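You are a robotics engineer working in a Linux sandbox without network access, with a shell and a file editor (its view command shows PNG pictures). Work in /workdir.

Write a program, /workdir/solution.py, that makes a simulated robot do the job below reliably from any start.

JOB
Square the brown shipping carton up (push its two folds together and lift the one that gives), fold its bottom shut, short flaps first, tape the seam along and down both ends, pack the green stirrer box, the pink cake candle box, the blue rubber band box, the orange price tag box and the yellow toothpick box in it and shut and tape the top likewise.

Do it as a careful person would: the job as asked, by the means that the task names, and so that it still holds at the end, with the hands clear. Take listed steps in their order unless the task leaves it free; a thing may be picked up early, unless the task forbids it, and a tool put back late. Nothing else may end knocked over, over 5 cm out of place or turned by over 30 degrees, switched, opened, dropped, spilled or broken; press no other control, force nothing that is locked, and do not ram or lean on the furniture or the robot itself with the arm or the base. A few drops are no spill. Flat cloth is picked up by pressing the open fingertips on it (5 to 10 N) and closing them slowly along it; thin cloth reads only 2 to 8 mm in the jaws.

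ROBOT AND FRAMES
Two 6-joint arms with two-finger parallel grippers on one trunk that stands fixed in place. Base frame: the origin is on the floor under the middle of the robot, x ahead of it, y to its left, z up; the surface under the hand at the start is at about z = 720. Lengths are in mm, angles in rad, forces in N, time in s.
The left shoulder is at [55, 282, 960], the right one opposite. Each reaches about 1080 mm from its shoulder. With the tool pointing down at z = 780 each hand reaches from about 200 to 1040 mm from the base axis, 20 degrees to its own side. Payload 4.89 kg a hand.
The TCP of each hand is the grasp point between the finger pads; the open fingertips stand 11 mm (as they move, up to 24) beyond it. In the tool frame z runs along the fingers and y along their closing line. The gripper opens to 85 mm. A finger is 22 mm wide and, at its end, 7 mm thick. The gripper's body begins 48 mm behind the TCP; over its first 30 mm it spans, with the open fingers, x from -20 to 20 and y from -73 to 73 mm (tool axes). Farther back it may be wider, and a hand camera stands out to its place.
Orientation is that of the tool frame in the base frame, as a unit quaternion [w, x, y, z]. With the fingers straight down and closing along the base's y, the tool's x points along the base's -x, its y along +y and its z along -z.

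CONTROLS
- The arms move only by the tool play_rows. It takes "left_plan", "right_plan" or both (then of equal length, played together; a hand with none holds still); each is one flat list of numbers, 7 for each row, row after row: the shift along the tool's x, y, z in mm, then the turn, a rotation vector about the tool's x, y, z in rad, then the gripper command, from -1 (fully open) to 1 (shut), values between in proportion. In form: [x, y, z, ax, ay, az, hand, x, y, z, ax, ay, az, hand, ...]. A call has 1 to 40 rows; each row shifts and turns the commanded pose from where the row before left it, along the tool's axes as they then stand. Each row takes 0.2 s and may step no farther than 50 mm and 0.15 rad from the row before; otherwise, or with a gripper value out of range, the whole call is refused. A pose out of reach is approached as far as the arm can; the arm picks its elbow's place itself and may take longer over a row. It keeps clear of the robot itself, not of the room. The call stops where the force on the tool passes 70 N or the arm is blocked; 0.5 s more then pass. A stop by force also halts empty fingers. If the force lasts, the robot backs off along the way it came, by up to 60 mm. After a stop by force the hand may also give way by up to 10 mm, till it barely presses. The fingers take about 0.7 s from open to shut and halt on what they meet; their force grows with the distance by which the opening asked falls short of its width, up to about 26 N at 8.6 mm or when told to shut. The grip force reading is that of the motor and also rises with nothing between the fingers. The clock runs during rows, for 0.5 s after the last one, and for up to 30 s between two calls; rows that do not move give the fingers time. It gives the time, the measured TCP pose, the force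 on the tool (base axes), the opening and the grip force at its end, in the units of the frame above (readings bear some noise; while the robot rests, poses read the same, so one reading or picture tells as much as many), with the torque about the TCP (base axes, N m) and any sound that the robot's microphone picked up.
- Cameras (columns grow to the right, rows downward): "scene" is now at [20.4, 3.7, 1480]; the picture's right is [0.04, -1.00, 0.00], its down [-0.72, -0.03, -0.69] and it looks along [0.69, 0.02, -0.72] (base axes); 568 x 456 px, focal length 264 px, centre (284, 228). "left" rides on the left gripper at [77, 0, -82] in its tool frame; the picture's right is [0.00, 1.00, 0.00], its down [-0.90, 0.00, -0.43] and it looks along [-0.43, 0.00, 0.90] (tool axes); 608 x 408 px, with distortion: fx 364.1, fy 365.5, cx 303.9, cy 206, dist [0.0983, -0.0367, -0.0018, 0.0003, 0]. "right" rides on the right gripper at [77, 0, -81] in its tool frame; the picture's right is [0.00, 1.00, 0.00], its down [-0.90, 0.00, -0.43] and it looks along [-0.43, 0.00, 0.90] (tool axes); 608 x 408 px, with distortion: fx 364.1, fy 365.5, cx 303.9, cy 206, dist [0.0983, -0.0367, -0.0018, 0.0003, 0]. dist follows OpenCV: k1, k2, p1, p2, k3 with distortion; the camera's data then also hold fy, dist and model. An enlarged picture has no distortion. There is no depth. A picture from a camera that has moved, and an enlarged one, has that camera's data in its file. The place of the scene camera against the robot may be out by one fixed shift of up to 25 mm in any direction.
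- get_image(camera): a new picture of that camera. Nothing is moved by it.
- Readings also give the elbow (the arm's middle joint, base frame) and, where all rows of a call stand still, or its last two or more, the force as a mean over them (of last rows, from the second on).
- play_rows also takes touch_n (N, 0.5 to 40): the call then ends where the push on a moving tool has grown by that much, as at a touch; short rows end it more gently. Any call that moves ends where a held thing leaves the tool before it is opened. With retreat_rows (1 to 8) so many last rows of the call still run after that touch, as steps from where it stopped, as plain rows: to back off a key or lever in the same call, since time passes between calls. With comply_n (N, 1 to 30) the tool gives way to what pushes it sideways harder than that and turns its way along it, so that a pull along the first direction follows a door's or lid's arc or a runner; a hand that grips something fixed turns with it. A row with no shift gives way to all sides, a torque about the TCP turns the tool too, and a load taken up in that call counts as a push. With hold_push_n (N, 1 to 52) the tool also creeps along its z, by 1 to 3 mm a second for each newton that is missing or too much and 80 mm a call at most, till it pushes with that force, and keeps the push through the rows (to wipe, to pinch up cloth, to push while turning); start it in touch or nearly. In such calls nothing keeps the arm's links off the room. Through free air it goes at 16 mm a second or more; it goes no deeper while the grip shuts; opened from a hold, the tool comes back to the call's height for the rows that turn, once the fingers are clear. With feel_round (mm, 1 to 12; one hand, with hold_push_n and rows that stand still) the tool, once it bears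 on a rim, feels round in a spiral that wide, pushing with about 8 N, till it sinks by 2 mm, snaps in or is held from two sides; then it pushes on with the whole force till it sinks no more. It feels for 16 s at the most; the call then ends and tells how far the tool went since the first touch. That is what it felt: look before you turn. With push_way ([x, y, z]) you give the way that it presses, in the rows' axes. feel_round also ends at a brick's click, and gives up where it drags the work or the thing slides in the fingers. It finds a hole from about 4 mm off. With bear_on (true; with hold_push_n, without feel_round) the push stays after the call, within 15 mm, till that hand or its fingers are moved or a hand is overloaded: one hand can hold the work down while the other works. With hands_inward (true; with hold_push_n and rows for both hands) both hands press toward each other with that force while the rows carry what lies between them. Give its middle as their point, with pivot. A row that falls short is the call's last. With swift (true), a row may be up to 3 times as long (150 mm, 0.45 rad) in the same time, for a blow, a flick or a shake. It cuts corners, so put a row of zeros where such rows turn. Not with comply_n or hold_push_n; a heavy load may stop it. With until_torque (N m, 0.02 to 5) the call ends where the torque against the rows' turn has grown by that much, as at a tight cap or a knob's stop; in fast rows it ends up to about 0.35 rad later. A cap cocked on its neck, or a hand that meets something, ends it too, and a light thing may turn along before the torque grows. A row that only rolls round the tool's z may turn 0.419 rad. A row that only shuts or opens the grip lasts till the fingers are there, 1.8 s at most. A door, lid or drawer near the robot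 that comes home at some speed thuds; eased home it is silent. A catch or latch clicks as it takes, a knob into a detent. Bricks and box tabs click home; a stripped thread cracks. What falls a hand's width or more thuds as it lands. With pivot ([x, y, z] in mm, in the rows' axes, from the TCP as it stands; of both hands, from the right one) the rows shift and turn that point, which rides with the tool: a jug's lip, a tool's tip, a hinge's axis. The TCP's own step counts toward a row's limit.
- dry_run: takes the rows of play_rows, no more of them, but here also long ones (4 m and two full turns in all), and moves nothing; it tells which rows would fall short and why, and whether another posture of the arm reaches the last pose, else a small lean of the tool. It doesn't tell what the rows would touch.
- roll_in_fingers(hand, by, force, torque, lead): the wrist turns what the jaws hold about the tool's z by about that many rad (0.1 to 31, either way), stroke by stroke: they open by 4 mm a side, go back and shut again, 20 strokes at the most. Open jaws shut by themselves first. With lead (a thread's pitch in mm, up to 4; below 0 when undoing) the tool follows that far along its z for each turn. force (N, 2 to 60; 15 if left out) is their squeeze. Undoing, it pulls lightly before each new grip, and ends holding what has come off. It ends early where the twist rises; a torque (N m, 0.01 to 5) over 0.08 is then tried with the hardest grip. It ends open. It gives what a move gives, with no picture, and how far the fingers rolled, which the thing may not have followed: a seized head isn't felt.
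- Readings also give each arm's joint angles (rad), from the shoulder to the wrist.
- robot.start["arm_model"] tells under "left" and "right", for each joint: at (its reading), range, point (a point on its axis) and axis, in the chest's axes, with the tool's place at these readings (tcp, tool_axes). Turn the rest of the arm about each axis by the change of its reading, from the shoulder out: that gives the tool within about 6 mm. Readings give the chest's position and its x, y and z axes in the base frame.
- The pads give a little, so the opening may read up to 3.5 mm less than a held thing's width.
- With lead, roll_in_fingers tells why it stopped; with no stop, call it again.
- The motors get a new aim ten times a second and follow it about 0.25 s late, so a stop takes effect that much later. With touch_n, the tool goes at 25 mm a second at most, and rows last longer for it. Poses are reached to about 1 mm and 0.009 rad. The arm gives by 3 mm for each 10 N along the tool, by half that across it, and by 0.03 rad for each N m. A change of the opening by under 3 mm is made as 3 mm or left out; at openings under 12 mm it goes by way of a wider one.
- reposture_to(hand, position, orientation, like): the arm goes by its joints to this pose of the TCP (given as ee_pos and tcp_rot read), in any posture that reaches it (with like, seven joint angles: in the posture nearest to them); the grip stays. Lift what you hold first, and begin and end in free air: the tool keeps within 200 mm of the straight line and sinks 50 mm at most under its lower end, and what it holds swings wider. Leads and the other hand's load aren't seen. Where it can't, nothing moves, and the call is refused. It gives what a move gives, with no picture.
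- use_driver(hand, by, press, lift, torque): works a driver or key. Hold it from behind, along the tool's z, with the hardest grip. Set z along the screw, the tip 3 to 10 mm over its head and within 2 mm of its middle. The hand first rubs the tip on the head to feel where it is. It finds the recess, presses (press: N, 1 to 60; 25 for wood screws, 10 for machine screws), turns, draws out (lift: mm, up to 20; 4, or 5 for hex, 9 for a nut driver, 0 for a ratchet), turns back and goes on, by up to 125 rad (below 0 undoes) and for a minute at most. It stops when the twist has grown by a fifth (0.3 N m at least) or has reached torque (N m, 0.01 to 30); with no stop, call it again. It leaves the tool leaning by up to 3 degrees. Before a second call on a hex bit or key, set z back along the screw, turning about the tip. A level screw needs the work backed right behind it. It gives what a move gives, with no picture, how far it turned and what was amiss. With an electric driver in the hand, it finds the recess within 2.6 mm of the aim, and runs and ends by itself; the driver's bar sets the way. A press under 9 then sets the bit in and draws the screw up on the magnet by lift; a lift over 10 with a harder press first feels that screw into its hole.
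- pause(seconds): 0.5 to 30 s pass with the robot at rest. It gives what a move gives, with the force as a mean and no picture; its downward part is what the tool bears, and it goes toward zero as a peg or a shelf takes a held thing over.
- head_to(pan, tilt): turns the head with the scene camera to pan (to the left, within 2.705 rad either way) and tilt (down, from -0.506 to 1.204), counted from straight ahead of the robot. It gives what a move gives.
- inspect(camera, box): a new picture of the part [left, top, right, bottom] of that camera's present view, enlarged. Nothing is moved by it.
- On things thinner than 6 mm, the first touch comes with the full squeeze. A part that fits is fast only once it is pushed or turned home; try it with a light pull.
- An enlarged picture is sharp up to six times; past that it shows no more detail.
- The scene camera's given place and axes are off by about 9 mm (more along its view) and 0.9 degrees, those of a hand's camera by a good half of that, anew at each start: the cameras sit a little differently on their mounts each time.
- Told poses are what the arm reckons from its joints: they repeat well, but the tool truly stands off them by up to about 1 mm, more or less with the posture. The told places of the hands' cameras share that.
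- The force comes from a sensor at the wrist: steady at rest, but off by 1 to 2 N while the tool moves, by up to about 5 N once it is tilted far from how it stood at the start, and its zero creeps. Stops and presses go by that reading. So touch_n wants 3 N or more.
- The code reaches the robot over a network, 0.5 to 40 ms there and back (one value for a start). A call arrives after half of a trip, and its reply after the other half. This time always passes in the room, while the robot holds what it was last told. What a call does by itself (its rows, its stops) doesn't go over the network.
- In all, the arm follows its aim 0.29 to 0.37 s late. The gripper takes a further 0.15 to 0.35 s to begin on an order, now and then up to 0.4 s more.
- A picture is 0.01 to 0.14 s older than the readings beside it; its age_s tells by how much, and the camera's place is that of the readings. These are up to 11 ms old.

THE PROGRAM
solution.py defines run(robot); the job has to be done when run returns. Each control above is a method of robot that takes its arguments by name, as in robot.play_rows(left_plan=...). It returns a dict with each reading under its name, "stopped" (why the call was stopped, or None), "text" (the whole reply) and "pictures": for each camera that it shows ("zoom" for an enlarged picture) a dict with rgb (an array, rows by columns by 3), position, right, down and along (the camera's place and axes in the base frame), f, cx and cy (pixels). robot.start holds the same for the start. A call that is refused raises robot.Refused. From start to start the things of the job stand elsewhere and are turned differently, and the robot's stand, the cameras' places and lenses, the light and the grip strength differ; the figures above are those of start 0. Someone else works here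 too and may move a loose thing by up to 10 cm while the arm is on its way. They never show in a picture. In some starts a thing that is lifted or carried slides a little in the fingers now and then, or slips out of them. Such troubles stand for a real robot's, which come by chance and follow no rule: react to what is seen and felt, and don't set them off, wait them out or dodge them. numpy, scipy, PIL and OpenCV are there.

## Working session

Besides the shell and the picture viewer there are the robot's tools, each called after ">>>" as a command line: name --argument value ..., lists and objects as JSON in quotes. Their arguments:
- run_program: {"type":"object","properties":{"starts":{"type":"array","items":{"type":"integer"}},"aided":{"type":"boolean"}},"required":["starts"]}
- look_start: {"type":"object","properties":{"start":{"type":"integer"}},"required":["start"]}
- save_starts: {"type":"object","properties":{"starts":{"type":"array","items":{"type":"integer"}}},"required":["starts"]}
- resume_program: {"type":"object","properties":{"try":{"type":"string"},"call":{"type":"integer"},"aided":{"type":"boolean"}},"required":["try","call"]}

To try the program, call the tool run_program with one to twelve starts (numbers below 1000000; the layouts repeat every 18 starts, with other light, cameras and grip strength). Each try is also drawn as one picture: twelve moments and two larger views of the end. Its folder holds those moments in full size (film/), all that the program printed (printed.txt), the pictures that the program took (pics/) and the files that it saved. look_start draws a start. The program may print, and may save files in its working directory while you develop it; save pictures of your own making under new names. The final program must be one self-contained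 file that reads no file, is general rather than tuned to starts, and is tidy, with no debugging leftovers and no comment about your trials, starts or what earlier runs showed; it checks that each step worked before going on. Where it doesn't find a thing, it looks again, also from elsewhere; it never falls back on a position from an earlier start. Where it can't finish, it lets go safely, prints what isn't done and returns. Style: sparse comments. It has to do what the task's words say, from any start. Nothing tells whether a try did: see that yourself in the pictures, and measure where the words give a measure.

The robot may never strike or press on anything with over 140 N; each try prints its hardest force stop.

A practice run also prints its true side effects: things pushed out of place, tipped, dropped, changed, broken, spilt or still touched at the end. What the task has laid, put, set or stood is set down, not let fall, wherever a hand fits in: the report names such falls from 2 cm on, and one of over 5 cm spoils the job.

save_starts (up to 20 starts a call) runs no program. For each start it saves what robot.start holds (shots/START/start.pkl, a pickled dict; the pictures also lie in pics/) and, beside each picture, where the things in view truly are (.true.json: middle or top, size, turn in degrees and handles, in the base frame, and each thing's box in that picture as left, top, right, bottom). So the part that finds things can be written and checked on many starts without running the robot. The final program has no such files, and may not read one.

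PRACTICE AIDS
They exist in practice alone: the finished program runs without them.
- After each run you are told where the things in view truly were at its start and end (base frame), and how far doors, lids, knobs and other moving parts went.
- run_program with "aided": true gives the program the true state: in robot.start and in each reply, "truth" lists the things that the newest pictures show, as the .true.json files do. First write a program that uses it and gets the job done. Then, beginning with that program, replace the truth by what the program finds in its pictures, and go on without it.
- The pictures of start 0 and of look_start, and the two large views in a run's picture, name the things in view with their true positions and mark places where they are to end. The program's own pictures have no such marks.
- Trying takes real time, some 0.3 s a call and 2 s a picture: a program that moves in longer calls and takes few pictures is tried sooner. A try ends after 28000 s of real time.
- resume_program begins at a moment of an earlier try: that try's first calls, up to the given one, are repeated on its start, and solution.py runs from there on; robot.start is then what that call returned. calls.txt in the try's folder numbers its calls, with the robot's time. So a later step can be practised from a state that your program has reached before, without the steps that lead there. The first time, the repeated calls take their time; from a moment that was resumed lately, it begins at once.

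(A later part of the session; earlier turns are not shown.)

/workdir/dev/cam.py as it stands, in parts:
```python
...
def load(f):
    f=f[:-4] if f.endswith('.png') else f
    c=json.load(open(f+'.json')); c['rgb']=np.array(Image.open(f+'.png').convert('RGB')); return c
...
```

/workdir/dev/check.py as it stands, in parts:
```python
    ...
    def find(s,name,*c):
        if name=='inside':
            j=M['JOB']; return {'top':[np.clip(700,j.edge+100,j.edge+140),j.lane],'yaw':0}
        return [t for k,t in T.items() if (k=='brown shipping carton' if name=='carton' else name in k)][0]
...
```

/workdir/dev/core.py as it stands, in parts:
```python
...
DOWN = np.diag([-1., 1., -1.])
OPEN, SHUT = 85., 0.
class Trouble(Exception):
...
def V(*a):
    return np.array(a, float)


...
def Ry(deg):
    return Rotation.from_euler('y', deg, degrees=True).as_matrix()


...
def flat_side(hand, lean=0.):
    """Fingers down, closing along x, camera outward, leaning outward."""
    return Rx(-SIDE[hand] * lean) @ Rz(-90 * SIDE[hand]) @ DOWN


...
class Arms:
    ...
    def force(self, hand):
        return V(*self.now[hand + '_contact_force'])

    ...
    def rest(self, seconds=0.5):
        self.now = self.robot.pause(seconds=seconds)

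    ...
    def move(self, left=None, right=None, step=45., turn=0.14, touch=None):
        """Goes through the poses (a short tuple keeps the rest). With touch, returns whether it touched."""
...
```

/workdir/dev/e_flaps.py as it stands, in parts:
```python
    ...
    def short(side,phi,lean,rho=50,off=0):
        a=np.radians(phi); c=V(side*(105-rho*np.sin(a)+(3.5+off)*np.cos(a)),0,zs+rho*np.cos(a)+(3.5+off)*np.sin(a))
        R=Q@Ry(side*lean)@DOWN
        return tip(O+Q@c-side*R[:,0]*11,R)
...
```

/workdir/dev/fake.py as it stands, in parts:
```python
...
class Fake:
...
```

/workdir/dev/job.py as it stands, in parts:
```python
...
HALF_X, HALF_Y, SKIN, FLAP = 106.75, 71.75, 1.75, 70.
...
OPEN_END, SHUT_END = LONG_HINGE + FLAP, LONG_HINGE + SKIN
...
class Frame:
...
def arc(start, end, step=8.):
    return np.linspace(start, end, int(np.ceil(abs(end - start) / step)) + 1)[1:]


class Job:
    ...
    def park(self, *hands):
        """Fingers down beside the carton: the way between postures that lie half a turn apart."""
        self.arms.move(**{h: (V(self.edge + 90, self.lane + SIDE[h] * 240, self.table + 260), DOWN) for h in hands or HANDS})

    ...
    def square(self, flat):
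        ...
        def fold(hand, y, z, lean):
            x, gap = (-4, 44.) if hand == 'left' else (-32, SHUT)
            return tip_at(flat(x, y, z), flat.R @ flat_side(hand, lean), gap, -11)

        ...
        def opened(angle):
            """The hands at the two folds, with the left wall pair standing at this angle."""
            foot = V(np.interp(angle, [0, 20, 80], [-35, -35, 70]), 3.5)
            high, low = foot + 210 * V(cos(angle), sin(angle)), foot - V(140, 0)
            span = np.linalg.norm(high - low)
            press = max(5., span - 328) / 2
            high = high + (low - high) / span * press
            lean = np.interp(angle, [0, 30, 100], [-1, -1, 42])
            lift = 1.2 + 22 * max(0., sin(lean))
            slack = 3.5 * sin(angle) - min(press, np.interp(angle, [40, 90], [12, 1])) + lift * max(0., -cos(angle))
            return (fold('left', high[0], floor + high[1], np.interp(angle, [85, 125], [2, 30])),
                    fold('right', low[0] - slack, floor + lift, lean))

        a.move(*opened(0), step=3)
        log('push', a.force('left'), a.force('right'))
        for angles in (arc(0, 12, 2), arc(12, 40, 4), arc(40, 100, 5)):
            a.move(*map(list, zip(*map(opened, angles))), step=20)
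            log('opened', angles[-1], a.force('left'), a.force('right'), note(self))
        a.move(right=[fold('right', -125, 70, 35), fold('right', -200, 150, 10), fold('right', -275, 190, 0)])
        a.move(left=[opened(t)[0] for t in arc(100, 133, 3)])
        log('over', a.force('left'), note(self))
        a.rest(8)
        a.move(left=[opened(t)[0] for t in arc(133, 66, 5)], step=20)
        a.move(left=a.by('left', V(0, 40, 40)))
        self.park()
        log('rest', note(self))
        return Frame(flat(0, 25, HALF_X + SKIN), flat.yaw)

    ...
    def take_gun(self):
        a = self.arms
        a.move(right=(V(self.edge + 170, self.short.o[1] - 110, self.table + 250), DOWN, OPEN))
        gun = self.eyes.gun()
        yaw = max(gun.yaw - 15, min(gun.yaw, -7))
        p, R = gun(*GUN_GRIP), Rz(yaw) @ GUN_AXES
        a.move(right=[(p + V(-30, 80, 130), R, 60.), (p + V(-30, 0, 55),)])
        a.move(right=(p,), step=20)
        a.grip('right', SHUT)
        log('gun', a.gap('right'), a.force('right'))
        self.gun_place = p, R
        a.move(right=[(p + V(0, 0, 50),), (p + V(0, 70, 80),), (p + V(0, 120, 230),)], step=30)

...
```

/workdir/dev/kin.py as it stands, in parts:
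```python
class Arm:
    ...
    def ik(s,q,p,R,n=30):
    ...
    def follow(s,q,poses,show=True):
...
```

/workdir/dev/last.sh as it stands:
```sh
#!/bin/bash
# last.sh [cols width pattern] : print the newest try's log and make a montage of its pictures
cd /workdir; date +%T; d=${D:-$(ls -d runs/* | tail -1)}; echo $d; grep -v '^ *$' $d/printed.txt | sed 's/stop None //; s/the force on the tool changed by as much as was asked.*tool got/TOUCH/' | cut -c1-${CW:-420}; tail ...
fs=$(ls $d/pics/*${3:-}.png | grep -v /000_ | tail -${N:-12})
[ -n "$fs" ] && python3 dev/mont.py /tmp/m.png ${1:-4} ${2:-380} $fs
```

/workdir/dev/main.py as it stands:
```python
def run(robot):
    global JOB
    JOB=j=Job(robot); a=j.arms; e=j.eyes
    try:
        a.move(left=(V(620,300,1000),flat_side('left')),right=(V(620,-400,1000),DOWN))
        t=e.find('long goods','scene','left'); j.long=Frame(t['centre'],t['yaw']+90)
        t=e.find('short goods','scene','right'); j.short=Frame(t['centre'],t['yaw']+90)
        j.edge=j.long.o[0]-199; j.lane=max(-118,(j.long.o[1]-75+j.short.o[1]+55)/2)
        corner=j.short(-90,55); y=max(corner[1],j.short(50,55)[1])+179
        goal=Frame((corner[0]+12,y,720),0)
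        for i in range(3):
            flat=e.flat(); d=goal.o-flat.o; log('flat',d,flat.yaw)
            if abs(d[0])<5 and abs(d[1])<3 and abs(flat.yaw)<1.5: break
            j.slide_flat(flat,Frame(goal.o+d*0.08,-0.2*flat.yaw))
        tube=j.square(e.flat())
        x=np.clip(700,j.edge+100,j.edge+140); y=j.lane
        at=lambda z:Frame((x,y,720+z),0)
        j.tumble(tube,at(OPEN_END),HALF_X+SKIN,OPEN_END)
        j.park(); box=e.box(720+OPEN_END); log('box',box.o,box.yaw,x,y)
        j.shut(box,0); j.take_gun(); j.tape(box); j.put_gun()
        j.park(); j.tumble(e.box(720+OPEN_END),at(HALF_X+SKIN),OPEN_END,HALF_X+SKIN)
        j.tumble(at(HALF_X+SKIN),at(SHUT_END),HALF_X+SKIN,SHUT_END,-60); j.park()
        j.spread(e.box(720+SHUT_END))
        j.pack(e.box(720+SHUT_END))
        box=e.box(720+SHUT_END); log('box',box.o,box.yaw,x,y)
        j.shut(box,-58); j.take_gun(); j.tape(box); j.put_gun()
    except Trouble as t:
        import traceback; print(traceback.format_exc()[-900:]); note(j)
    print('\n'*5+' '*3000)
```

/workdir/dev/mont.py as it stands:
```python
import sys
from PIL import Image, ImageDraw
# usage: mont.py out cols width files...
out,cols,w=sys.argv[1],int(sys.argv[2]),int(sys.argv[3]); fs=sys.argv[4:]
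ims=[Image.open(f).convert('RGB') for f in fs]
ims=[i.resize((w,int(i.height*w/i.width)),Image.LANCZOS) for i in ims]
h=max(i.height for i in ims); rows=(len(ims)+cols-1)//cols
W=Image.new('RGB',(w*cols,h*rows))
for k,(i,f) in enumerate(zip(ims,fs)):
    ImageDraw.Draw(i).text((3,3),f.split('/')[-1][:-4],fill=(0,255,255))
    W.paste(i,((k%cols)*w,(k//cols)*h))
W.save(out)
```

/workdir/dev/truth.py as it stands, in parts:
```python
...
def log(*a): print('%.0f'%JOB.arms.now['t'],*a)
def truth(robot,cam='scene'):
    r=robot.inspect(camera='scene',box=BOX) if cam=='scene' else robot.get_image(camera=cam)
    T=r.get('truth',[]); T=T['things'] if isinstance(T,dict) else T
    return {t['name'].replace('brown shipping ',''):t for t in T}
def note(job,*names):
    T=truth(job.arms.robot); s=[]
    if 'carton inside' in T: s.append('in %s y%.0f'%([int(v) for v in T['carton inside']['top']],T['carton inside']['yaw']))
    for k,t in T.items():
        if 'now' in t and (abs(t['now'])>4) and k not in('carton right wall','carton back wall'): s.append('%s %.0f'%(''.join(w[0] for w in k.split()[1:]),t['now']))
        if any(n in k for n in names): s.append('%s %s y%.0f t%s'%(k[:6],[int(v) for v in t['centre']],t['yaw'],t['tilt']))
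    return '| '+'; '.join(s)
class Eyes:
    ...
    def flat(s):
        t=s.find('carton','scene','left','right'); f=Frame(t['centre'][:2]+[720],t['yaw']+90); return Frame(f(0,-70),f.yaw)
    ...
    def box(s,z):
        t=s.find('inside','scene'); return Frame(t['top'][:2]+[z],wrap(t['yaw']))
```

```bash
cd /workdir; sed -n '451p;457p' solution.py; cat > /tmp/r.py <<'E'
exec(open('/workdir/dev/fake.py').read()); exec(open('/workdir/dev/core.py').read())
F=Fake(4); A=F.arm['left']
for lean in (0,15,30):
  for y in (0,115,230,350):
    s=[]
    for z in (750,800,860,940):
        q=F.q['left'].copy(); R=Ry(-lean)@flat_side('left',0)
        q=A.follow(q,[((600,200,z),R),((600,y,z),R)],show=False)[-1][0]
        for x in range(600,1200,4):
            q,e=A.ik(q,V(x,y,z),R)
            if e>1 or q[2]<0.25: break
        s.append((z,x))
    print(lean,y,s)
for n in range(18):
    T={}
    for f in glob.glob('shots/%d/pics/*.true.json'%n):
        for t in json.load(open(f))['things']: T[t['name']]=t
    o=T.get('orange price tag box'); b=T.get('rubber ball'); g=T['green stirrer box']; p=T['pink cake candle box']
    f=lambda t:'%4d %4d %d y%4d t%s'%(*t['centre'],t['yaw'],t.get('tilt')) if t else '      -        '
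    print(n,'o',f(o),'| b',f(b)[:9],'| p',f(p),'| g',f(g))
E
python3 /tmp/r.py
```

```text
        a.go(hand, [(p + 110 * UP, R, width + 24.), (p + 40 * UP,)])
        a.go(hand, [(V(*p[:2], high),), over])
0 0 [(750, 880), (800, 876), (860, 868), (940, 848)]
0 115 [(750, 928), (800, 924), (860, 916), (940, 896)]
0 230 [(750, 960), (800, 960), (860, 948), (940, 932)]
0 350 [(750, 980), (800, 976), (860, 968), (940, 948)]
15 0 [(750, 940), (800, 940), (860, 932), (940, 916)]
15 115 [(750, 988), (800, 988), (860, 980), (940, 968)]
15 230 [(750, 1020), (800, 1020), (860, 1016), (940, 1000)]
15 350 [(750, 1040), (800, 1036), (860, 1032), (940, 1016)]
30 0 [(750, 988), (800, 988), (860, 984), (940, 976)]
30 115 [(750, 1036), (800, 1036), (860, 1036), (940, 1024)]
30 230 [(750, 1068), (800, 1072), (860, 1068), (940, 1056)]
30 350 [(750, 1084), (800, 1088), (860, 1084), (940, 1076)]
0 o  792  222 746 y -93 t0 | b  875  222 | p  710  222 745 y -86 t0 | g  625  222 747 y -92 t0
1 o  950  115 746 y   2 t0 | b       -   | p  807  184 745 y -89 t0 | g  722  189 747 y -95 t0
2 o  862  269 746 y 177 t0 | b       -   | p  708  219 745 y -88 t0 | g  623  222 747 y -94 t0
3 o  809  297 744 y -56 t13 | b  867  208 | p  702  219 745 y -90 t0 | g  618  225 747 y -96 t0
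4 o  875   71 746 y-115 t0 | b       -   | p  794  120 745 y -88 t0 | g  709  123 747 y -94 t0
5 o  842  222 746 y -93 t0 | b  925  222 | p  760  222 745 y -86 t0 | g  675  222 747 y -92 t0
6 o  774  188 746 y  87 t0 | b  877  219 | p  697  256 745 y -86 t0 | g  615  234 747 y 109 t0
7 o  826  173 746 y 111 t0 | b       -   | p  753  232 745 y -89 t0 | g  668  237 747 y -95 t0
8 o  826  216 746 y 113 t0 | b       -   | p  745  168 745 y -89 t0 | g  661  172 747 y -95 t0
9 o  897  172 746 y  52 t0 | b       -   | p  810  222 745 y -86 t0 | g  713  224 747 y -96 t0
10 o  793  223 746 y -94 t0 | b  876  221 | p  711  225 745 y -87 t0 | g  626  227 747 y -93 t0
11 o  861  296 744 y -93 t14 | b  920  204 | p  756  223 745 y -93 t0 | g  672  233 747 y -99 t0
12 o  898  199 746 y 126 t0 | b       -   | p  810  222 745 y -86 t0 | g  708  220 747 y  69 t0
13 o  897  265 746 y -80 t0 | b       -   | p  810  222 745 y -86 t0 | g  725  222 747 y -92 t0
14 o  792  222 746 y -93 t0 | b       -   | p  710  222 745 y -86 t0 | g  611  241 747 y -76 t0
15 o  789  110 746 y -95 t0 | b       -   | p  707  113 745 y -88 t0 | g  609  152 747 y-104 t0
16 o  829  174 746 y -95 t0 | b       -   | p  747  176 745 y -88 t0 | g  662  178 747 y -94 t0
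17 o  840  221 746 y -91 t0 | b  923  224 | p  758  218 745 y -84 t0 | g  673  216 747 y -90 t0
```

```bash
cd /workdir; python3 dev/check.py 0
```

```text
== 0 edge 551 t 355: shut:331 close b 128
```

>>> run_program --starts '[0,4]' --aided true

```text
start 0: the program ran to its end; ended at 98 s after 58 calls; force stops 0; side effects: none; picture: runs/016_start0/film.png
truly, at the start (base frame, mm): brown shipping carton middle [739.0, 10.0, 722.0], turned -96.0 degrees; green stirrer box middle [625.0, 222.0, 747.0], turned -92.0 degrees; brown shipping carton inside top [695.0, 14.0, 793.0], turned -96.0 degrees; pink cake candle box middle [710.0, 222.0, 745.0], turned -86.0 degrees; blue rubber band box middle [755.0, -306.0, 749.0], turned -96.0 degrees; orange price tag box middle [792.0, 222.0, 746.0], turned -93.0 degrees; yellow toothpick box middle [665.0, -302.0, 747.0], turned -90.0 degrees; long goods board middle [750.0, 222.0, 730.0], turned -90.0 degrees; short goods board middle [713.0, -304.0, 726.0], turned -93.0 degrees; brown shipping carton right bottom flap middle [640.0, -156.0, 724.0], turned to -0.0 degrees (shut 90.0, open 0.0); brown shipping carton back wall middle [726.0, -129.0, 731.0], turned to 178.0 degrees (shut 90.0, open 0.0); brown shipping carton back bottom flap middle [640.0, -121.0, 731.0], turned to 0.0 degrees (shut 90.0, open 0.0); rubber ball middle [875.0, 222.0, 754.0], turned -90.0 degrees; brown shipping carton back top flap middle [812.0, -138.0, 731.0], turned to 0.0 degrees (shut 90.0, open 0.0); brown shipping carton left bottom flap middle [661.0, 53.0, 728.0], turned to 0.0 degrees (shut 90.0, open 0.0); brown shipping carton left wall middle [743.0, 45.0, 728.0], turned to 2.0 degrees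 (shut 90.0, open 0.0)
truly, at the end (base frame, mm): brown shipping carton middle [647.0, -206.0, 798.0], turned 100.0 degrees; green stirrer box middle [625.0, 222.0, 747.0], turned -92.0 degrees; pink cake candle box middle [710.0, 222.0, 745.0], turned -86.0 degrees; blue rubber band box middle [755.0, -306.0, 749.0], turned -96.0 degrees; orange price tag box middle [792.0, 222.0, 746.0], turned -93.0 degrees; yellow toothpick box middle [668.0, -312.0, 747.0], turned -86.0 degrees; brown shipping carton front bottom flap middle [562.0, -221.0, 798.0], turned to 0.2 degrees (shut 90.0, open 0.0); brown shipping carton right bottom flap middle [536.0, -57.0, 761.0], turned to 0.1 degrees (shut 90.0, open 0.0); brown shipping carton right wall middle [617.0, -42.0, 761.0], turned to 31.0 degrees (shut 90.0, open 0.0); brown shipping carton front top flap middle [732.0, -190.0, 798.0], turned to 0.1 degrees (shut 90.0, open 0.0); brown shipping carton back bottom flap middle [541.0, -103.0, 722.0], turned to 0.2 degrees (shut 90.0, open 0.0); brown shipping carton back wall middle [626.0, -88.0, 722.0], turned to 149.0 degrees (shut 90.0, open 0.0); brown shipping carton left bottom flap middle [573.0, -265.0, 758.0], turned to -0.0 degrees (shut 90.0, open 0.0); brown shipping carton left wall middle [655.0, -251.0, 758.0], turned to 31.0 degrees (shut 90.0, open 0.0); brown shipping carton right top flap middle [699.0, -28.0, 761.0], turned to 0.1 degrees (shut 90.0, open 0.0); brown shipping carton back top flap middle [711.0, -72.0, 722.0], turned to 1.2 degrees (shut 90.0, open 0.0)
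truly, parts that move: brown shipping carton right bottom flap turns from 90 (shut) to 0 (open) degrees: -0 at the start, -0 to 0.1 on the way, 0.1 at the end; brown shipping carton back wall turns from 90 (shut) to 0 (open) degrees: 178 at the start, 74.9 to 178 on the way, 149 at the end; brown shipping carton back bottom flap turns from 90 (shut) to 0 (open) degrees: 0 at the start, 0 to 0.2 on the way, 0.2 at the end; brown shipping carton back top flap turns from 90 (shut) to 0 (open) degrees: 0 at the start, 0 to 1.2 on the way, 1.2 at the end; brown shipping carton left bottom flap turns from 90 (shut) to 0 (open) degrees: 0 at the start, 0 to 0 on the way, -0 at the end; brown shipping carton left wall turns from 90 (shut) to 0 (open) degrees: 2 at the start, 2 to 105.1 on the way, 31 at the end; brown shipping carton front bottom flap turns from 90 (shut) to 0 (open) degrees: 0 at the start, 0 to 0.2 on the way, 0.2 at the end; brown shipping carton front top flap turns from 90 (shut) to 0 (open) degrees: 0 at the start, 0 to 0.1 on the way, 0.1 at the end

start 4: the program ran to its end; ended at 69 s after 40 calls; force stops 0; side effects: none; picture: runs/016_start4/film.png
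truly, at the start (base frame, mm): brown shipping carton middle [849.0, -99.0, 722.0], turned -93.0 degrees; green stirrer box middle [709.0, 123.0, 747.0], turned -94.0 degrees; brown shipping carton inside top [805.0, -96.0, 793.0], turned -93.0 degrees; pink cake candle box middle [794.0, 120.0, 745.0], turned -88.0 degrees; blue rubber band box middle [828.0, -400.0, 749.0], turned -95.0 degrees; orange price tag box middle [875.0, 71.0, 746.0], turned -115.0 degrees; yellow toothpick box middle [739.0, -396.0, 747.0], turned -89.0 degrees; short goods board middle [787.0, -398.0, 726.0], turned -92.0 degrees; brown shipping carton right bottom flap middle [756.0, -269.0, 724.0], turned to -0.0 degrees (shut 90.0, open 0.0); brown shipping carton back bottom flap middle [754.0, -234.0, 731.0], turned to 0.0 degrees (shut 90.0, open 0.0); red tape gun middle [849.0, -576.0, 749.0], turned 4.0 degrees; brown shipping carton back wall middle [841.0, -239.0, 731.0], turned to 178.0 degrees (shut 90.0, open 0.0); brown shipping carton left bottom flap middle [769.0, -59.0, 728.0], turned to 0.0 degrees (shut 90.0, open 0.0); long goods board middle [834.0, 118.0, 730.0], turned -92.0 degrees; brown shipping carton front bottom flap middle [763.0, -94.0, 722.0], turned to 0.0 degrees (shut 90.0, open 0.0)
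truly, at the end (base frame, mm): brown shipping carton middle [719.0, -296.0, 800.0], turned 101.0 degrees; green stirrer box middle [709.0, 123.0, 747.0], turned -94.0 degrees; pink cake candle box middle [794.0, 120.0, 745.0], turned -88.0 degrees; blue rubber band box middle [829.0, -400.0, 749.0], turned -95.0 degrees; orange price tag box middle [875.0, 71.0, 746.0], turned -115.0 degrees; yellow toothpick box middle [740.0, -403.0, 747.0], turned -87.0 degrees; brown shipping carton right wall middle [687.0, -133.0, 762.0], turned to 31.9 degrees (shut 90.0, open 0.0); brown shipping carton right top flap middle [768.0, -118.0, 762.0], turned to 0.1 degrees (shut 90.0, open 0.0); brown shipping carton right bottom flap middle [606.0, -149.0, 762.0], turned to 0.1 degrees (shut 90.0, open 0.0); brown shipping carton front top flap middle [803.0, -279.0, 800.0], turned to 0.1 degrees (shut 90.0, open 0.0); brown shipping carton front bottom flap middle [634.0, -312.0, 800.0], turned to 0.2 degrees (shut 90.0, open 0.0); brown shipping carton back wall middle [696.0, -179.0, 722.0], turned to 148.1 degrees (shut 90.0, open 0.0); brown shipping carton back top flap middle [781.0, -163.0, 722.0], turned to 1.2 degrees (shut 90.0, open 0.0); brown shipping carton back bottom flap middle [611.0, -195.0, 722.0], turned to -0.0 degrees (shut 90.0, open 0.0); brown shipping carton left bottom flap middle [647.0, -357.0, 759.0], turned to -0.0 degrees (shut 90.0, open 0.0); brown shipping carton left wall middle [728.0, -341.0, 759.0], turned to 31.9 degrees (shut 90.0, open 0.0)
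truly, parts that move: brown shipping carton right bottom flap turns from 90 (shut) to 0 (open) degrees: -0 at the start, -0 to 0.1 on the way, 0.1 at the end; brown shipping carton back bottom flap turns from 90 (shut) to 0 (open) degrees: 0 at the start, 0 to 0 on the way, -0 at the end; brown shipping carton back wall turns from 90 (shut) to 0 (open) degrees: 178 at the start, 74.7 to 178 on the way, 148.1 at the end; brown shipping carton left bottom flap turns from 90 (shut) to 0 (open) degrees: 0 at the start, 0 to 0 on the way, -0 at the end; brown shipping carton front bottom flap turns from 90 (shut) to 0 (open) degrees: 0 at the start, 0 to 0.2 on the way, 0.2 at the end; brown shipping carton right top flap turns from 90 (shut) to 0 (open) degrees: -0 at the start, -0 to 0.1 on the way, 0.1 at the end; lid left corner tab turns from 85 (shut) to 0 (open) degrees: -0 at the start, -0 to -0 on the way, -0 at the end; brown shipping carton back top flap turns from 90 (shut) to 0 (open) degrees: 0 at the start, 0 to 1.3 on the way, 1.2 at the end
```

```bash
cd /workdir; D=runs/016_start0 CW=260 N=16 dev/last.sh 4 330; grep -v '^ *$' runs/016_start4/printed.txt | cut -c1-200 | head -20
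```

```text
17:23:50
runs/016_start0
3 flat [-93.7  -5.7   0. ] -6.0
11 flat [-5.8 -2.4  0. ] -1.0
16 flat [ 0.  -0.4  0. ] 0.0
22 floor -0.014582592742954148
25 push [ 1.9 28.4  2.4] [ -1.8 -28.4   0.8]
27 opened 12.0 [ 2.4 26.7  3.1] [ -2.7 -25.9   0.6] | in [595, -11, 813] y-90; lw 14
29 opened 40.0 [0.9 3.2 0.8] [ 0.  -3.5 -0.6] | in [594, -30, 845] y-90; lw 42
32 opened 100.0 [-0.1 -0.7  8.2] [ 0.2  0.  -2.2] | in [594, -86, 816] y90; lw 105
37 over [-0.6  0.8  0.3] | in [593, -253, 819] y92; lw 64
53 rest | in [595, -265, 812] y92; lw 56
58 squeeze [-1.6  1.9 -0.9] [ 0.7 -1.4 -0.4]
62 turned [-0.7  0.6 -0.5] [0.9 0.6 1.1]
66 tumbled | in [603, -213, 726] y100; lw 31
69 box [ 603. -213.  841.] -80.0 691.0 -51.0
81 short [ 1.1 -0.3  0.8] [ 1.  -0.3 -1.2] | in [603, -213, 726] y100; lw 31
87 right flap [ 0.6 -0.9  1.1] [ 0.2 -1.5 -1.3] | in [603, -213, 726] y100; lw 31
96 left flap [ 0.1  0.1 -1. ] [ 0.3 -0.7 -0.6] | in [603, -213, 726] y100; lw 31
Traceback (most recent call last):
  File "solution.py", line 519, in run
    j.shut(box,0); j.take_gun(); j.tape(box); j.put_gun()
                   ~~~~~~~~~~^^
  File "solution.py", line 363, in take_gun
    gun = self.eyes.gun()
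  File "solution.py", line 493, in gun
    t=s.find('gun','right'); return Frame(t['centre'],t['yaw'])
  File "solution.py", line 489, in find
    raise Trouble('no '+name)
<run_path>.Trouble: no gun
58 98.3 s inspect
3 flat [-134.4    8.     0. ] -3.0
12 flat [-0.8  0.1  0. ] -1.0
17 floor -0.21458259274299962
21 push [ 1.5 26.4  2.8] [ -2.1 -27.6   0.5]
22 opened 12.0 [ 2.6 24.8  2.8] [ -1.3 -24.6   0.8] | in [669, -106, 813] y-91; lw 14
24 opened 40.0 [0.3 4.9 1.6] [ 0.  -4.9  0.5] | in [668, -125, 844] y-91; lw 43
28 opened 100.0 [ 1.6 -0.2  7.5] [ 1.4 -0.4 -2.6] | in [667, -181, 816] y89; lw 105
32 over [ 1.6 -0.7 -0.2] | in [661, -350, 821] y92; lw 65
48 rest | in [664, -356, 812] y92; lw 57
54 squeeze [ 3.2 -0.9  0.4] [ 1.7  0.4 -0.2]
57 turned [ 2.5 -1.6 -1.1] [ 1.8 -0.1 -0.2]
61 tumbled | in [675, -304, 728] y101; lw 32
65 box [ 675. -304.  841.] -79.0 735.0 -118
Traceback (most recent call last):
  File "solution.py", line 519, in run
    j.shut(box,0); j.take_gun(); j.tape(box); j.put_gun()
    ~~~~~~^^^^^^^
  File "solution.py", line 328, in shut
    a.move(left=[near(0, 125, 14), near(0, 125, 14), near(0, 52, 14)],
    ~~~~~~^^^^^^^^^^^^^^^^^^^^^^^^^^^^^^^^^^^^^^^^^^^^^^^^^^^^^^^^^^^^
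```

View /tmp/m.png

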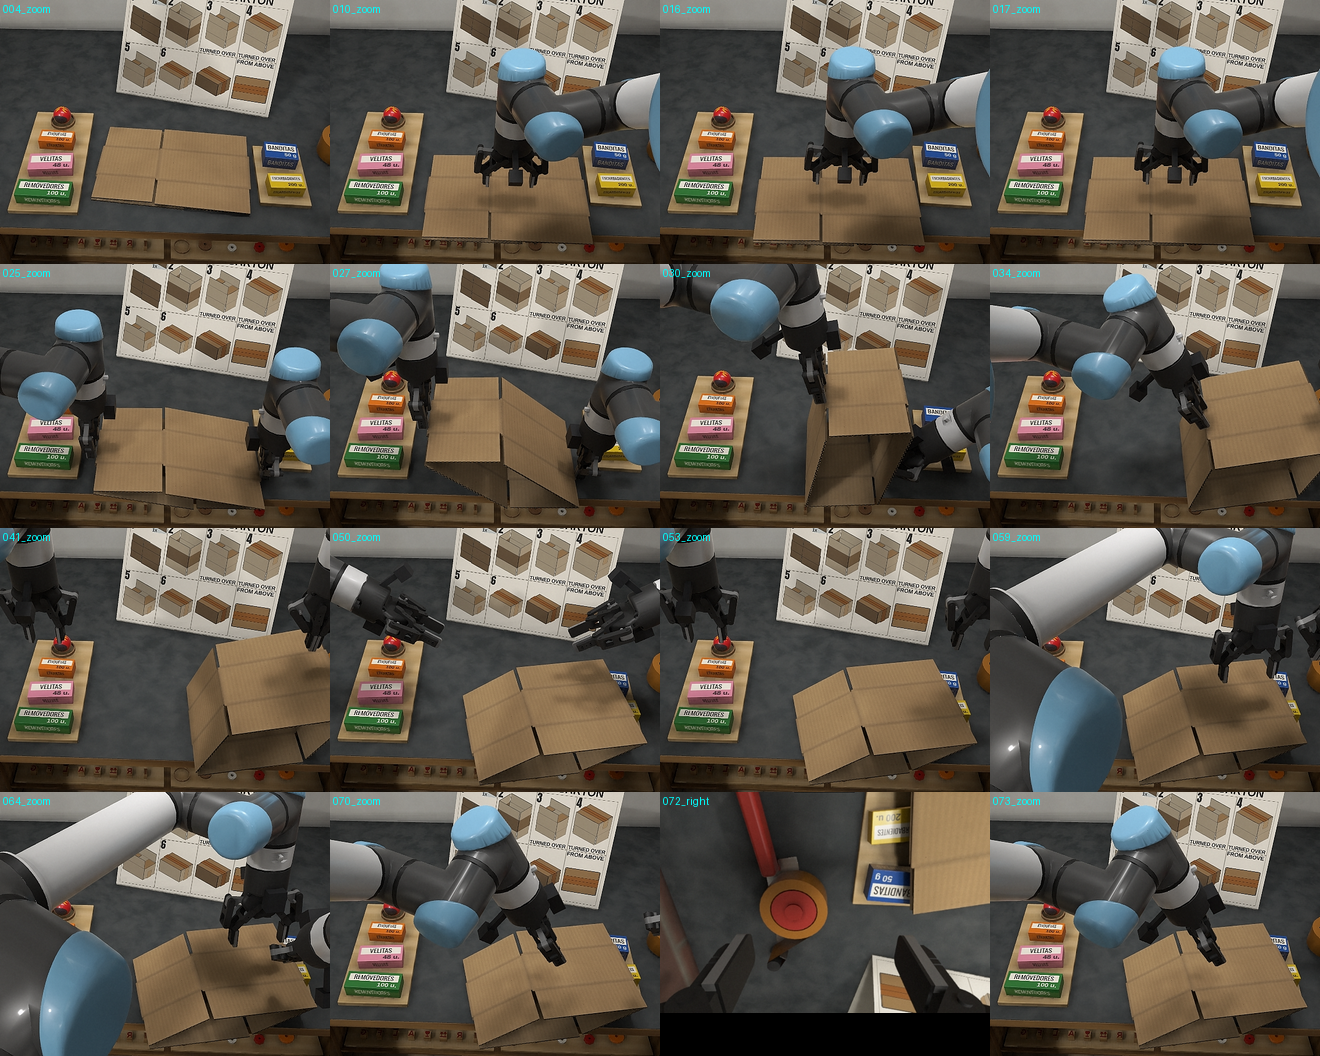

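```bash
cd /workdir; sed -n 1,62p dev/e_flip.py | cut -c1-220; grep -v '^ *$' runs/011_start0/printed.txt | cut -c1-230 | head -24; ls runs/016_start0/film; sed -n 22,34p runs/016_start0/calls.txt | cut -c1-150
```

```text
def square(b,robot):
    BOX=[220,140,380,280]
    c=V(731.7,-59.6,0)
    RL=Rz(-93)@DOWN; RR=Rz(87)@DOWN
    b.move(right=([c[0],c[1],760],Rz(-6)@DOWN),left=([640,200,900],RL,G(44)),v=48)
    b.move(right=([c[0],c[1],728],),v=10,touch_n=6)
    z=b.cmd['right'][0][2]-4
    b.move(right=[([c[0],c[1],z],),([622,-58,z],Rz(4)@DOWN)],v=12,w=0.03); b.show('slid')
    b.move(right=[([622,-58,800],),([608,-250,800],RR,1)],v=48); T=b.truth(box=BOX,only='x')
    C=V(*T['carton']['centre']); Q=Rz(T['carton']['yaw']+90); O=V(C[0],C[1],720); print(C,T['carton']['yaw'])
    def edge(y,z,lean,side,x):
        R=Q@Rx(-side*lean)@Rz(-90*side)@DOWN
        return tip(O+Q@V(x,y,z)+R[:,0]*11,R,22 if side>0 else 23.7)
    b.move(left=[edge(108,50,2,1,-4),edge(108,8,2,1,-4)],right=[edge(-252,50,-1,-1,-32),edge(-252,1,-1,-1,-32)],v=30)
    b.move(left=edge(108,-3,2,1,-4),v=3,touch_n=3); b.show('table')
    dz=b.meas('left')[0][2]-edge(108,0.77,2,1,-4)[0][2]+0.3; print('dz',dz)
    b.move(left=edge(108,3.5+dz,2,1,-4))
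    b.move(left=edge(95,3.5+dz,2,1,-4),right=edge(-235,1,-1,-1,-32),v=3); b.show('push')
    SH=105
    def poses(th):
        a=np.radians(th); sh=np.interp(th,[0,15,80],[0,0,SH]); B=V(-105+sh,3.5)
        A=B+210*V(np.cos(a),np.sin(a)); Cc=B+V(-140,0); d=(Cc-A)/np.linalg.norm(Cc-A)
        pre=np.interp(th,[0,5,12,25],[10,10,5,2.5]); A=A+d*pre
        lean=np.interp(th,[0,30,100],[-1,-1,42]); up=1+max(0,22*np.sin(np.radians(lean)))
        return edge(A[0],A[1]+dz,2,1,-4), edge(Cc[0]-3.5*np.sin(a)+np.interp(th,[0,5,12,25,90],[10,10,5,2.5,1])+min(0,up/np.tan(a)),up,lean,-1,-32)
    def go(ths,both=True):
        P=[poses(t) for t in ths]
        s=b.move(left=[p[0] for p in P],right=[p[1] for p in P] if both else None,v=20); b.show('th%d'%ths[-1]); return b.truth(box=BOX,only='wall')
    go([2,3,4,6,8,10,12])
    go(list(range(15,101,5)))
    b.move(right=(b.cmd['right'][0]+V(0,-130,70),),v=48)
    go(list(range(105,131,5))+[133],False)
    go(range(130,84,-5),False)
    b.move(left=(b.cmd['left'][0]+V(0,60,20),),v=20)
    return b.truth(box=BOX)
def palm(c,side,roll,lam=30,half=73.5,d=21.3):
    # the tool on the wall at side*y, leaning lam from the wall's normal toward 'roll' (0 up, 90 far)
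    l=np.radians(lam); out=V(0,side,0); up=Ry(roll)@V(0,0,1)
    z=-np.cos(l)*out-np.sin(l)*up; x=-np.sin(l)*out+np.cos(l)*up
    R=np.array([x,np.cross(z,x),z]).T
    return (c+out*half-x*11-z*d,R)
def tumble(b,c0,c1,ext,sgn=1):
    # ext: reach of the carton below and toward the falling side of the centre
    def both(c,roll,half): return dict(left=palm(c,1,roll,half=half),right=palm(c,-1,roll,half=half))
    r0=-45*sgn
    hi=both(c0+V(0,0,60),r0,130); mid=both(c0,r0,90)
    b.move(**{h:[hi[h]+(G(50),),mid[h]] for h in HANDS},v=48); b.show('near')
    b.move(**both(c0,r0,70),v=4); b.show('squeeze')
    P=[]
    for a in np.r_[0,np.linspace(0,90,13),90]:
        r=np.radians(a); c=c0+(c1-c0)*a/90; c[2]=720+ext[0]*np.cos(r)+ext[1]*np.sin(r)+8
        P.append(both(c,r0+sgn*a,70))
    b.move(**{h:[p[h] for p in P] for h in HANDS},v=40); b.show('turned'); print(b.r['left_joint angles'],b.r['right_joint angles'])
    b.truth(box=[220,140,380,280],only='wall')
    b.move(**both(c1,-r0,70),v=3); b.show('down')
    lo=both(c1,-r0,90); hi=both(c1+V(0,0,100),-r0,160)
    b.move(**lo,v=8); b.move(**hi,v=48)
def expA(b,robot):
    T=square(b,robot)
    c=V(*T['carton']['centre']); c0=V(c[0],c[1]-72,828.5)
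    b.move(left=(b.cmd['left'][0]+V(0,60,0),Rx(-40)@DOWN),right=([600,-280,950],Rx(40)@DOWN),v=48)
    tumble(b,c0,V(685,-55,841.5),(108.5,121.5))
slid t=7.5 stop None l p[640.3 200.5 899.3] F[0.1 0.3 0.2] gap 44.0 | r p[624.6 -57.5 742.7] F[3.3 0.8 7.6] gap 85.6
   truth: green stirrer box [625, 222, 747] y-92 t0; pink cake candle box [710, 222, 745] y-86 t0; blue rubber band box [755, -306, 749] y-96 t0; orange price tag box [792, 222, 746] y-93 t0; yellow toothpick box [665, -302, 747] 
[637.  13. 722.] -90.0
table t=14.5 stop stopped in row 4 (left hand): the force on the tool changed by as much as was asked; the commanded pose now lies on the row's line, as far along as the tool got l p[634.2 133.4 742.1] F[0.3 0.3 0.9] gap 44.0 | r 
dz 0.02729626930743051
push t=17.1 stop None l p[634.5 128.9 745.8] F[ 1.3 27.8  2.5] gap 44.0 | r p[ 604.5 -241.6  744.7] F[ -2.4 -30.2   3.6] gap 0.0
th12 t=19.1 stop None l p[634.2 126.1 788.2] F[ 1.1 19.2  1.1] gap 44.0 | r p[ 604.  -242.8  744.2] F[ -2.3 -17.2   0.4] gap 0.0
   truth: left wall [638, 46, 762] @2; back wall [637, -128, 743] @178
th100 t=23.4 stop None l p[633.1 -13.4 952.2] F[-0.4  0.4  5.6] gap 44.0 | r p[ 605.2 -156.2  746. ] F[ 0.1  1.1 -2.4] gap 0.0
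   truth: left wall [637, -95, 939] @105; back wall [637, -149, 841] @75; right wall [637, -60, 729] @105
th133 t=26.9 stop None l p[ 632.5 -118.5  897.4] F[0.  0.5 2.6] gap 44.0 | r p[ 604.1 -286.4  815.7] F[ 0.2  0.9 -0.5] gap 0.0
   truth: left wall [637, -200, 875] @134; back wall [637, -198, 797] @46
th85 t=29.5 stop None l p[633.1  42.7 954.1] F[0.3 0.1 3. ] gap 44.0 | r p[ 604.2 -286.3  815.6] F[ 0.6  0.7 -0.6] gap 0.0
   truth: left wall [637, -40, 935] @87; back wall [637, -118, 829] @93
   truth: carton [637, 57, 821] y-90 t69; inside [593, -10, 847] y-90 tNone; left wall [637, 22, 922] @69; left bottom flap [555, 22, 922] @0; left top flap [720, 22, 922] @0; front bottom flap [551, 57, 821] @0; front top flap [7
near t=36.7 stop None l p[636.1  98.6 828.8] F[-2.1  3.1 -0.9] gap 50.0 | r p[ 635.6 -129.5  828.5] F[ 0.7 -1.  -0.6] gap 50.4
squeeze t=38.3 stop None l p[637.   81.5 830.7] F[0.1 8.8 0.1] gap 50.8 | r p[ 636.2 -112.   829.4] F[-1.7 -9.6  0.4] gap 52.0
turned t=42.0 stop None l p[686.2  41.4 850.3] F[-0.4  7.6 -1.1] gap 50.4 | r p[ 686.1 -151.8  850. ] F[ 0.6 -7.   0.4] gap 51.2
[0.049, 0.878, 0.0, 1.316, 1.47, 0.492, 1.646] [-0.108, 0.845, 0.0, 1.349, 1.304, 0.597, 1.443]
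   truth: back wall [684, -127, 847] @91; left wall [790, -54, 846] @89; right wall [577, -58, 845] @89
down t=43.3 stop None l p[686.9  41.  843.7] F[-0.8  7.5  3.5] gap 51.2 | r p[ 686.7 -152.   843.5] F[ 1.9 -6.2  4.8] gap 51.2
   truth: carton [683, 17, 841] y-179 t90; inside [685, -55, 886] y-179 tNone; front bottom flap [683, 17, 928] @0; back bottom flap [682, -127, 928] @-0; back wall [682, -127, 841] @92; left bottom flap [789, -53, 924] @0; right 
00_0s.png
01_6s.png
02_20s.png
03_25s.png
04_37s.png
05_45s.png
06_59s.png
07_64s.png
08_75s.png
09_81s.png
10_94s.png
11_98s.png
22 28.7 s play_rows
23 28.7 s inspect
24 31.7 s play_rows
25 31.8 s inspect
26 34.0 s play_rows
27 36.8 s play_rows
28 36.9 s inspect
29 45.4 s pause
30 48.8 s play_rows
31 49.9 s play_rows
32 53.0 s play_rows
33 53.1 s inspect
34 56.7 s play_rows
```

```bash
cd /workdir; python3 - <<'E'
s=open('dev/job.py').read()
s=s.replace("""            return (fold('left', high[0], floor + high[1], np.interp(angle, [85, 125], [2, 30])),
                    fold('right', low[0] - slack, floor + lift, lean))
""","""            return fold('left', high[0], floor + high[1], 2), fold('right', low[0] - slack, floor + lift, lean)
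""")
s=s.replace("[-35, -35, 70]), 3.5)","[-35, -35, 100]), 3.5)")
s=s.replace("""        a.move(right=[fold('right', -125, 70, 35), fold('right', -200, 150, 10), fold('right', -275, 190, 0)])
        a.move(left=[opened(t)[0] for t in arc(100, 133, 3)])
""","""        a.move(right=[fold('right', -125, 60, 38), fold('right', -190, 140, 10), fold('right', -250, 190, 0)])
        log('alone', a.force('left'), note(self))
        a.move(left=[opened(t)[0] for t in arc(100, 116, 4)])
        log('over', a.force('left'), note(self))
        a.move(left=[opened(t)[0] for t in arc(116, 133, 3)])
""")
s=s.replace("""        a.rest(8)
""","""        a.rest(8)
        log('held', a.force('left'), note(self))
""")
s=s.replace("return Frame(flat(0, 25, HALF_X + SKIN), flat.yaw)","return Frame(flat(0, 55, HALF_X + SKIN), flat.yaw)")
s=s.replace("a.move(right=(V(self.edge + 170, self.short.o[1] - 110, self.table + 250), DOWN, OPEN))","a.move(right=(V(self.edge + 130, self.short.o[1] - 150, self.table + 290), Ry(-15) @ DOWN, OPEN))")
open('dev/job.py','w').write(s)
s=open('dev/truth.py').read()
s=s.replace("t=s.find('gun','right'); return","t=s.find('gun','right','scene'); return")
open('dev/truth.py','w').write(s)
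E
python3 dev/check.py 0 4; grep -n "aim(" dev/e*.py | head -5 | cut -c1-200; grep -l "tape gun" runs/*/pics/*.true.json 2>/dev/null | head -3;  grep -h -o "red tape gun[^;]*" runs/*/printed.txt | head -3; grep -n -i "gun" dev/e.py | head -5 | cut -c1-200
```

```text
== 0 edge 551 t 355: shut:334 close b 128
== 4 edge 635 t 356: shut:334 close b 128; tumble:285 low l 798; pack_one:460 stretch l 0.309
dev/e.py:8:def aim(pos,at,up=V(0,0,-1)):
dev/e.py:18:    b.move(left=[([620,200,1020],DOWN),aim(V(770,190,1040),V(740,-47,880))],v=48); b.show('aim'); robot.get_image(camera='left')
dev/e.py:36:    b.move(left=aim(V(860,170,1000),V(770,-47,860)),v=48); b.show('aim'); robot.get_image(camera='left')
red tape gun', 'centre': [758.0, -478.0, 749.0], 'size': [307.0, 125.0, 58.0], 'yaw': 8.0, 'tilt': 0, 'foot_top_z': [720.0, 778.0], 'handles': [[668.0, -509.0, 749.0]]}, {'name': 'long goods board', 'centre': [750.0, 222.0, 730.0], 'size': [150.0, 330.0, 20.0], 'yaw': -90.0, 'tilt': 0, 'foot_top_z': [720.0, 740.0]}, {'name': 'short goods board', 'centre': [713.0, -304.0, 726.0], 'size': [110.0, 180.0, 12.0], 'yaw': -93.0, 'tilt': 0, 'foot_top_z': [720.0, 732.0]}, {'name': 'rubber ball', 'centre': [875.0, 222.0, 754.0], 'size': [45.0, 45.0, 45.0], 'yaw': -90.0, 'tilt': 0, 'foot_top_z': [732.0, 777.0]}, {'name': 'lid left corner tab', 'centre': [525.0, 647.0, 644.0], 'handles': [[516.0, 633.0, 642.0]], 'moves': 'turns', 'axis': [-0.93, 0.23, -0.27], 'pivot': [523.0, 664.0, 644.0], 'now': -0.0, 'shut_open': [85.0, 0.0]}, {'name': 'brown shipping carton left bottom flap', 'centre': [661.0, 53.0, 728.0], 'handles': [[631.0, 33.0, 729.0]], 'moves': 'turns', 'axis': [-0.1, -0.99, 0.03], 'pivot': [696.0, 49.0, 728.0], 'now': 0.0, 'shut_open': [90.0, 0.0]}, {'name': 'brown shipping carton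 left wall', 'centre': [743.0, 45.0, 728.0], 'moves': 'turns', 'axis': [-1.0, 0.1, 0.0], 'pivot': [736.0, -25.0, 729.0], 'now': 2.0, 'shut_open': [90.0, 0.0]}, {'name': 'brown shipping carton back top flap', 'centre': [812.0, -138.0, 731.0], 'handles': [[839.0, -140.0, 731.0]], 'moves': 'turns', 'axis': [0.1, 1.0, 0.0], 'pivot': [776.0, -134.0, 731.0], 'now': 0.0, 'shut_open': [90.0, 0.0]}, {'name': 'brown shipping carton front bottom flap', 'centre': [653.0, 18.0, 722.0], 'handles': [[630.0, 55.0, 722.0]], 'moves': 'turns', 'axis': [0.1, 1.0, 0.0], 'pivot': [689.0, 15.0, 722.0], 'now': 0.0, 'shut_open': [90.0, 0.0]}]
red tape gun', 'centre': [758.0, -478.0, 749.0], 'size': [307.0, 125.0, 58.0], 'yaw': 8.0, 'tilt': 0, 'foot_top_z': [720.0, 778.0], 'handles': [[668.0, -509.0, 749.0]]}, {'name': 'long goods board', 'centre': [750.0, 222.0, 730.0], 'size': [150.0, 330.0, 20.0], 'yaw': -90.0, 'tilt': 0, 'foot_top_z': [720.0, 740.0]}, {'name': 'short goods board', 'centre': [713.0, -304.0, 726.0], 'size': [110.0, 180.0, 12.0], 'yaw': -93.0, 'tilt': 0, 'foot_top_z': [720.0, 732.0]}, {'name': 'rubber ball', 'centre': [875.0, 222.0, 754.0], 'size': [45.0, 45.0, 45.0], 'yaw': -90.0, 'tilt': 0, 'foot_top_z': [732.0, 777.0]}, {'name': 'lid left corner tab', 'centre': [525.0, 647.0, 644.0], 'handles': [[516.0, 633.0, 642.0]], 'moves': 'turns', 'axis': [-0.93, 0.23, -0.27], 'pivot': [523.0, 664.0, 644.0], 'now': -0.0, 'shut_open': [85.0, 0.0]}, {'name': 'brown shipping carton left bottom flap', 'centre': [661.0, 53.0, 728.0], 'handles': [[631.0, 33.0, 729.0]], 'moves': 'turns', 'axis': [-0.1, -0.99, 0.03], 'pivot': [696.0, 49.0, 728.0], 'now': 0.0, 'shut_open': [90.0, 0.0]}, {'name': 'brown shipping carton left wall', 'centre': [743.0, 45.0, 728.0], 'moves': 'turns', 'axis': [-1.0, 0.1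, 0.0], 'pivot': [736.0, -25.0, 729.0], 'now': 2.0, 'shut_open': [90.0, 0.0]}, {'name': 'lid front flap', 'centre': [382.0, 640.0, 639.0], 'handles': [[383.0, 620.0, 642.0]], 'moves': 'turns', 'axis': [-1.0, -0.04, 0.0], 'pivot': [381.0, 670.0, 633.0], 'now': 9.6, 'shut_open': [74.0, 0.0]}, {'name': 'lid front flap', 'centre': [381.0, 642.0, 644.0], 'handles': [[382.0, 622.0, 650.0]], 'moves': 'turns', 'axis': [-1.0, -0.03, 0.0], 'pivot': [380.0, 671.0, 636.0], 'now': 16.5, 'shut_open': [74.0, 0.0]}], 'pictures': {}}
red tape gun [758, -478, 749] y8 t0
16:    def gun(x,z,al):
17:        Gx=Q@gun_axes(al); return (O+Q@V(x,0,z)+Gx@(pt-ROLLER),Gx@Rt)
21:    b.move(left=[hold(top+40),hold(top-4)],right=gun(-25,top+12,20),v=30); look(b,'hold',None)
22:    b.move(right=gun(-25,top+5,20),v=3,touch_n=3); look(b,'touch',None)
23:    z=(b.cmd['right'][0]-gun(0,0,20)[0])[2]-top-1.5; print('z',z)
```

```bash
cd /workdir; python3 - <<'E'
s=open('dev/truth.py').read()
s=s.replace("t=s.find('gun','right','scene'); return Frame(t['centre'],t['yaw'])","""try: t=s.find('gun','right')
        except Trouble:
            s.robot.head_to(pan=-0.55,tilt=0.75); T=s.robot.get_image(camera='scene')['truth']; s.robot.head_to(pan=0.,tilt=0.8)
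            T=T['things'] if isinstance(T,dict) else T
            t=([t for t in T if 'gun' in t['name']]+[{'centre':[758,-478,749],'yaw':8}])[0]
        log('gun at',t['centre'],t['yaw'])
        return Frame(t['centre'],t['yaw'])""")
open('dev/truth.py','w').write(s)
s=open('dev/main.py').read()
s=s.replace("        j.park(); box=e.box(720+OPEN_END); log('box',box.o,box.yaw,x,y)\n","        j.park(); box=e.box(720+OPEN_END); log('box',box.o,box.yaw,x,y)\n        if abs(box.yaw)>10 or abs(box.o[1]-y)>30: raise Trouble('lost')\n")
open('dev/main.py','w').write(s)
E
python3 dev/check.py 0
```

```text
== 0 edge 551 t 355: shut:334 close b 128
```

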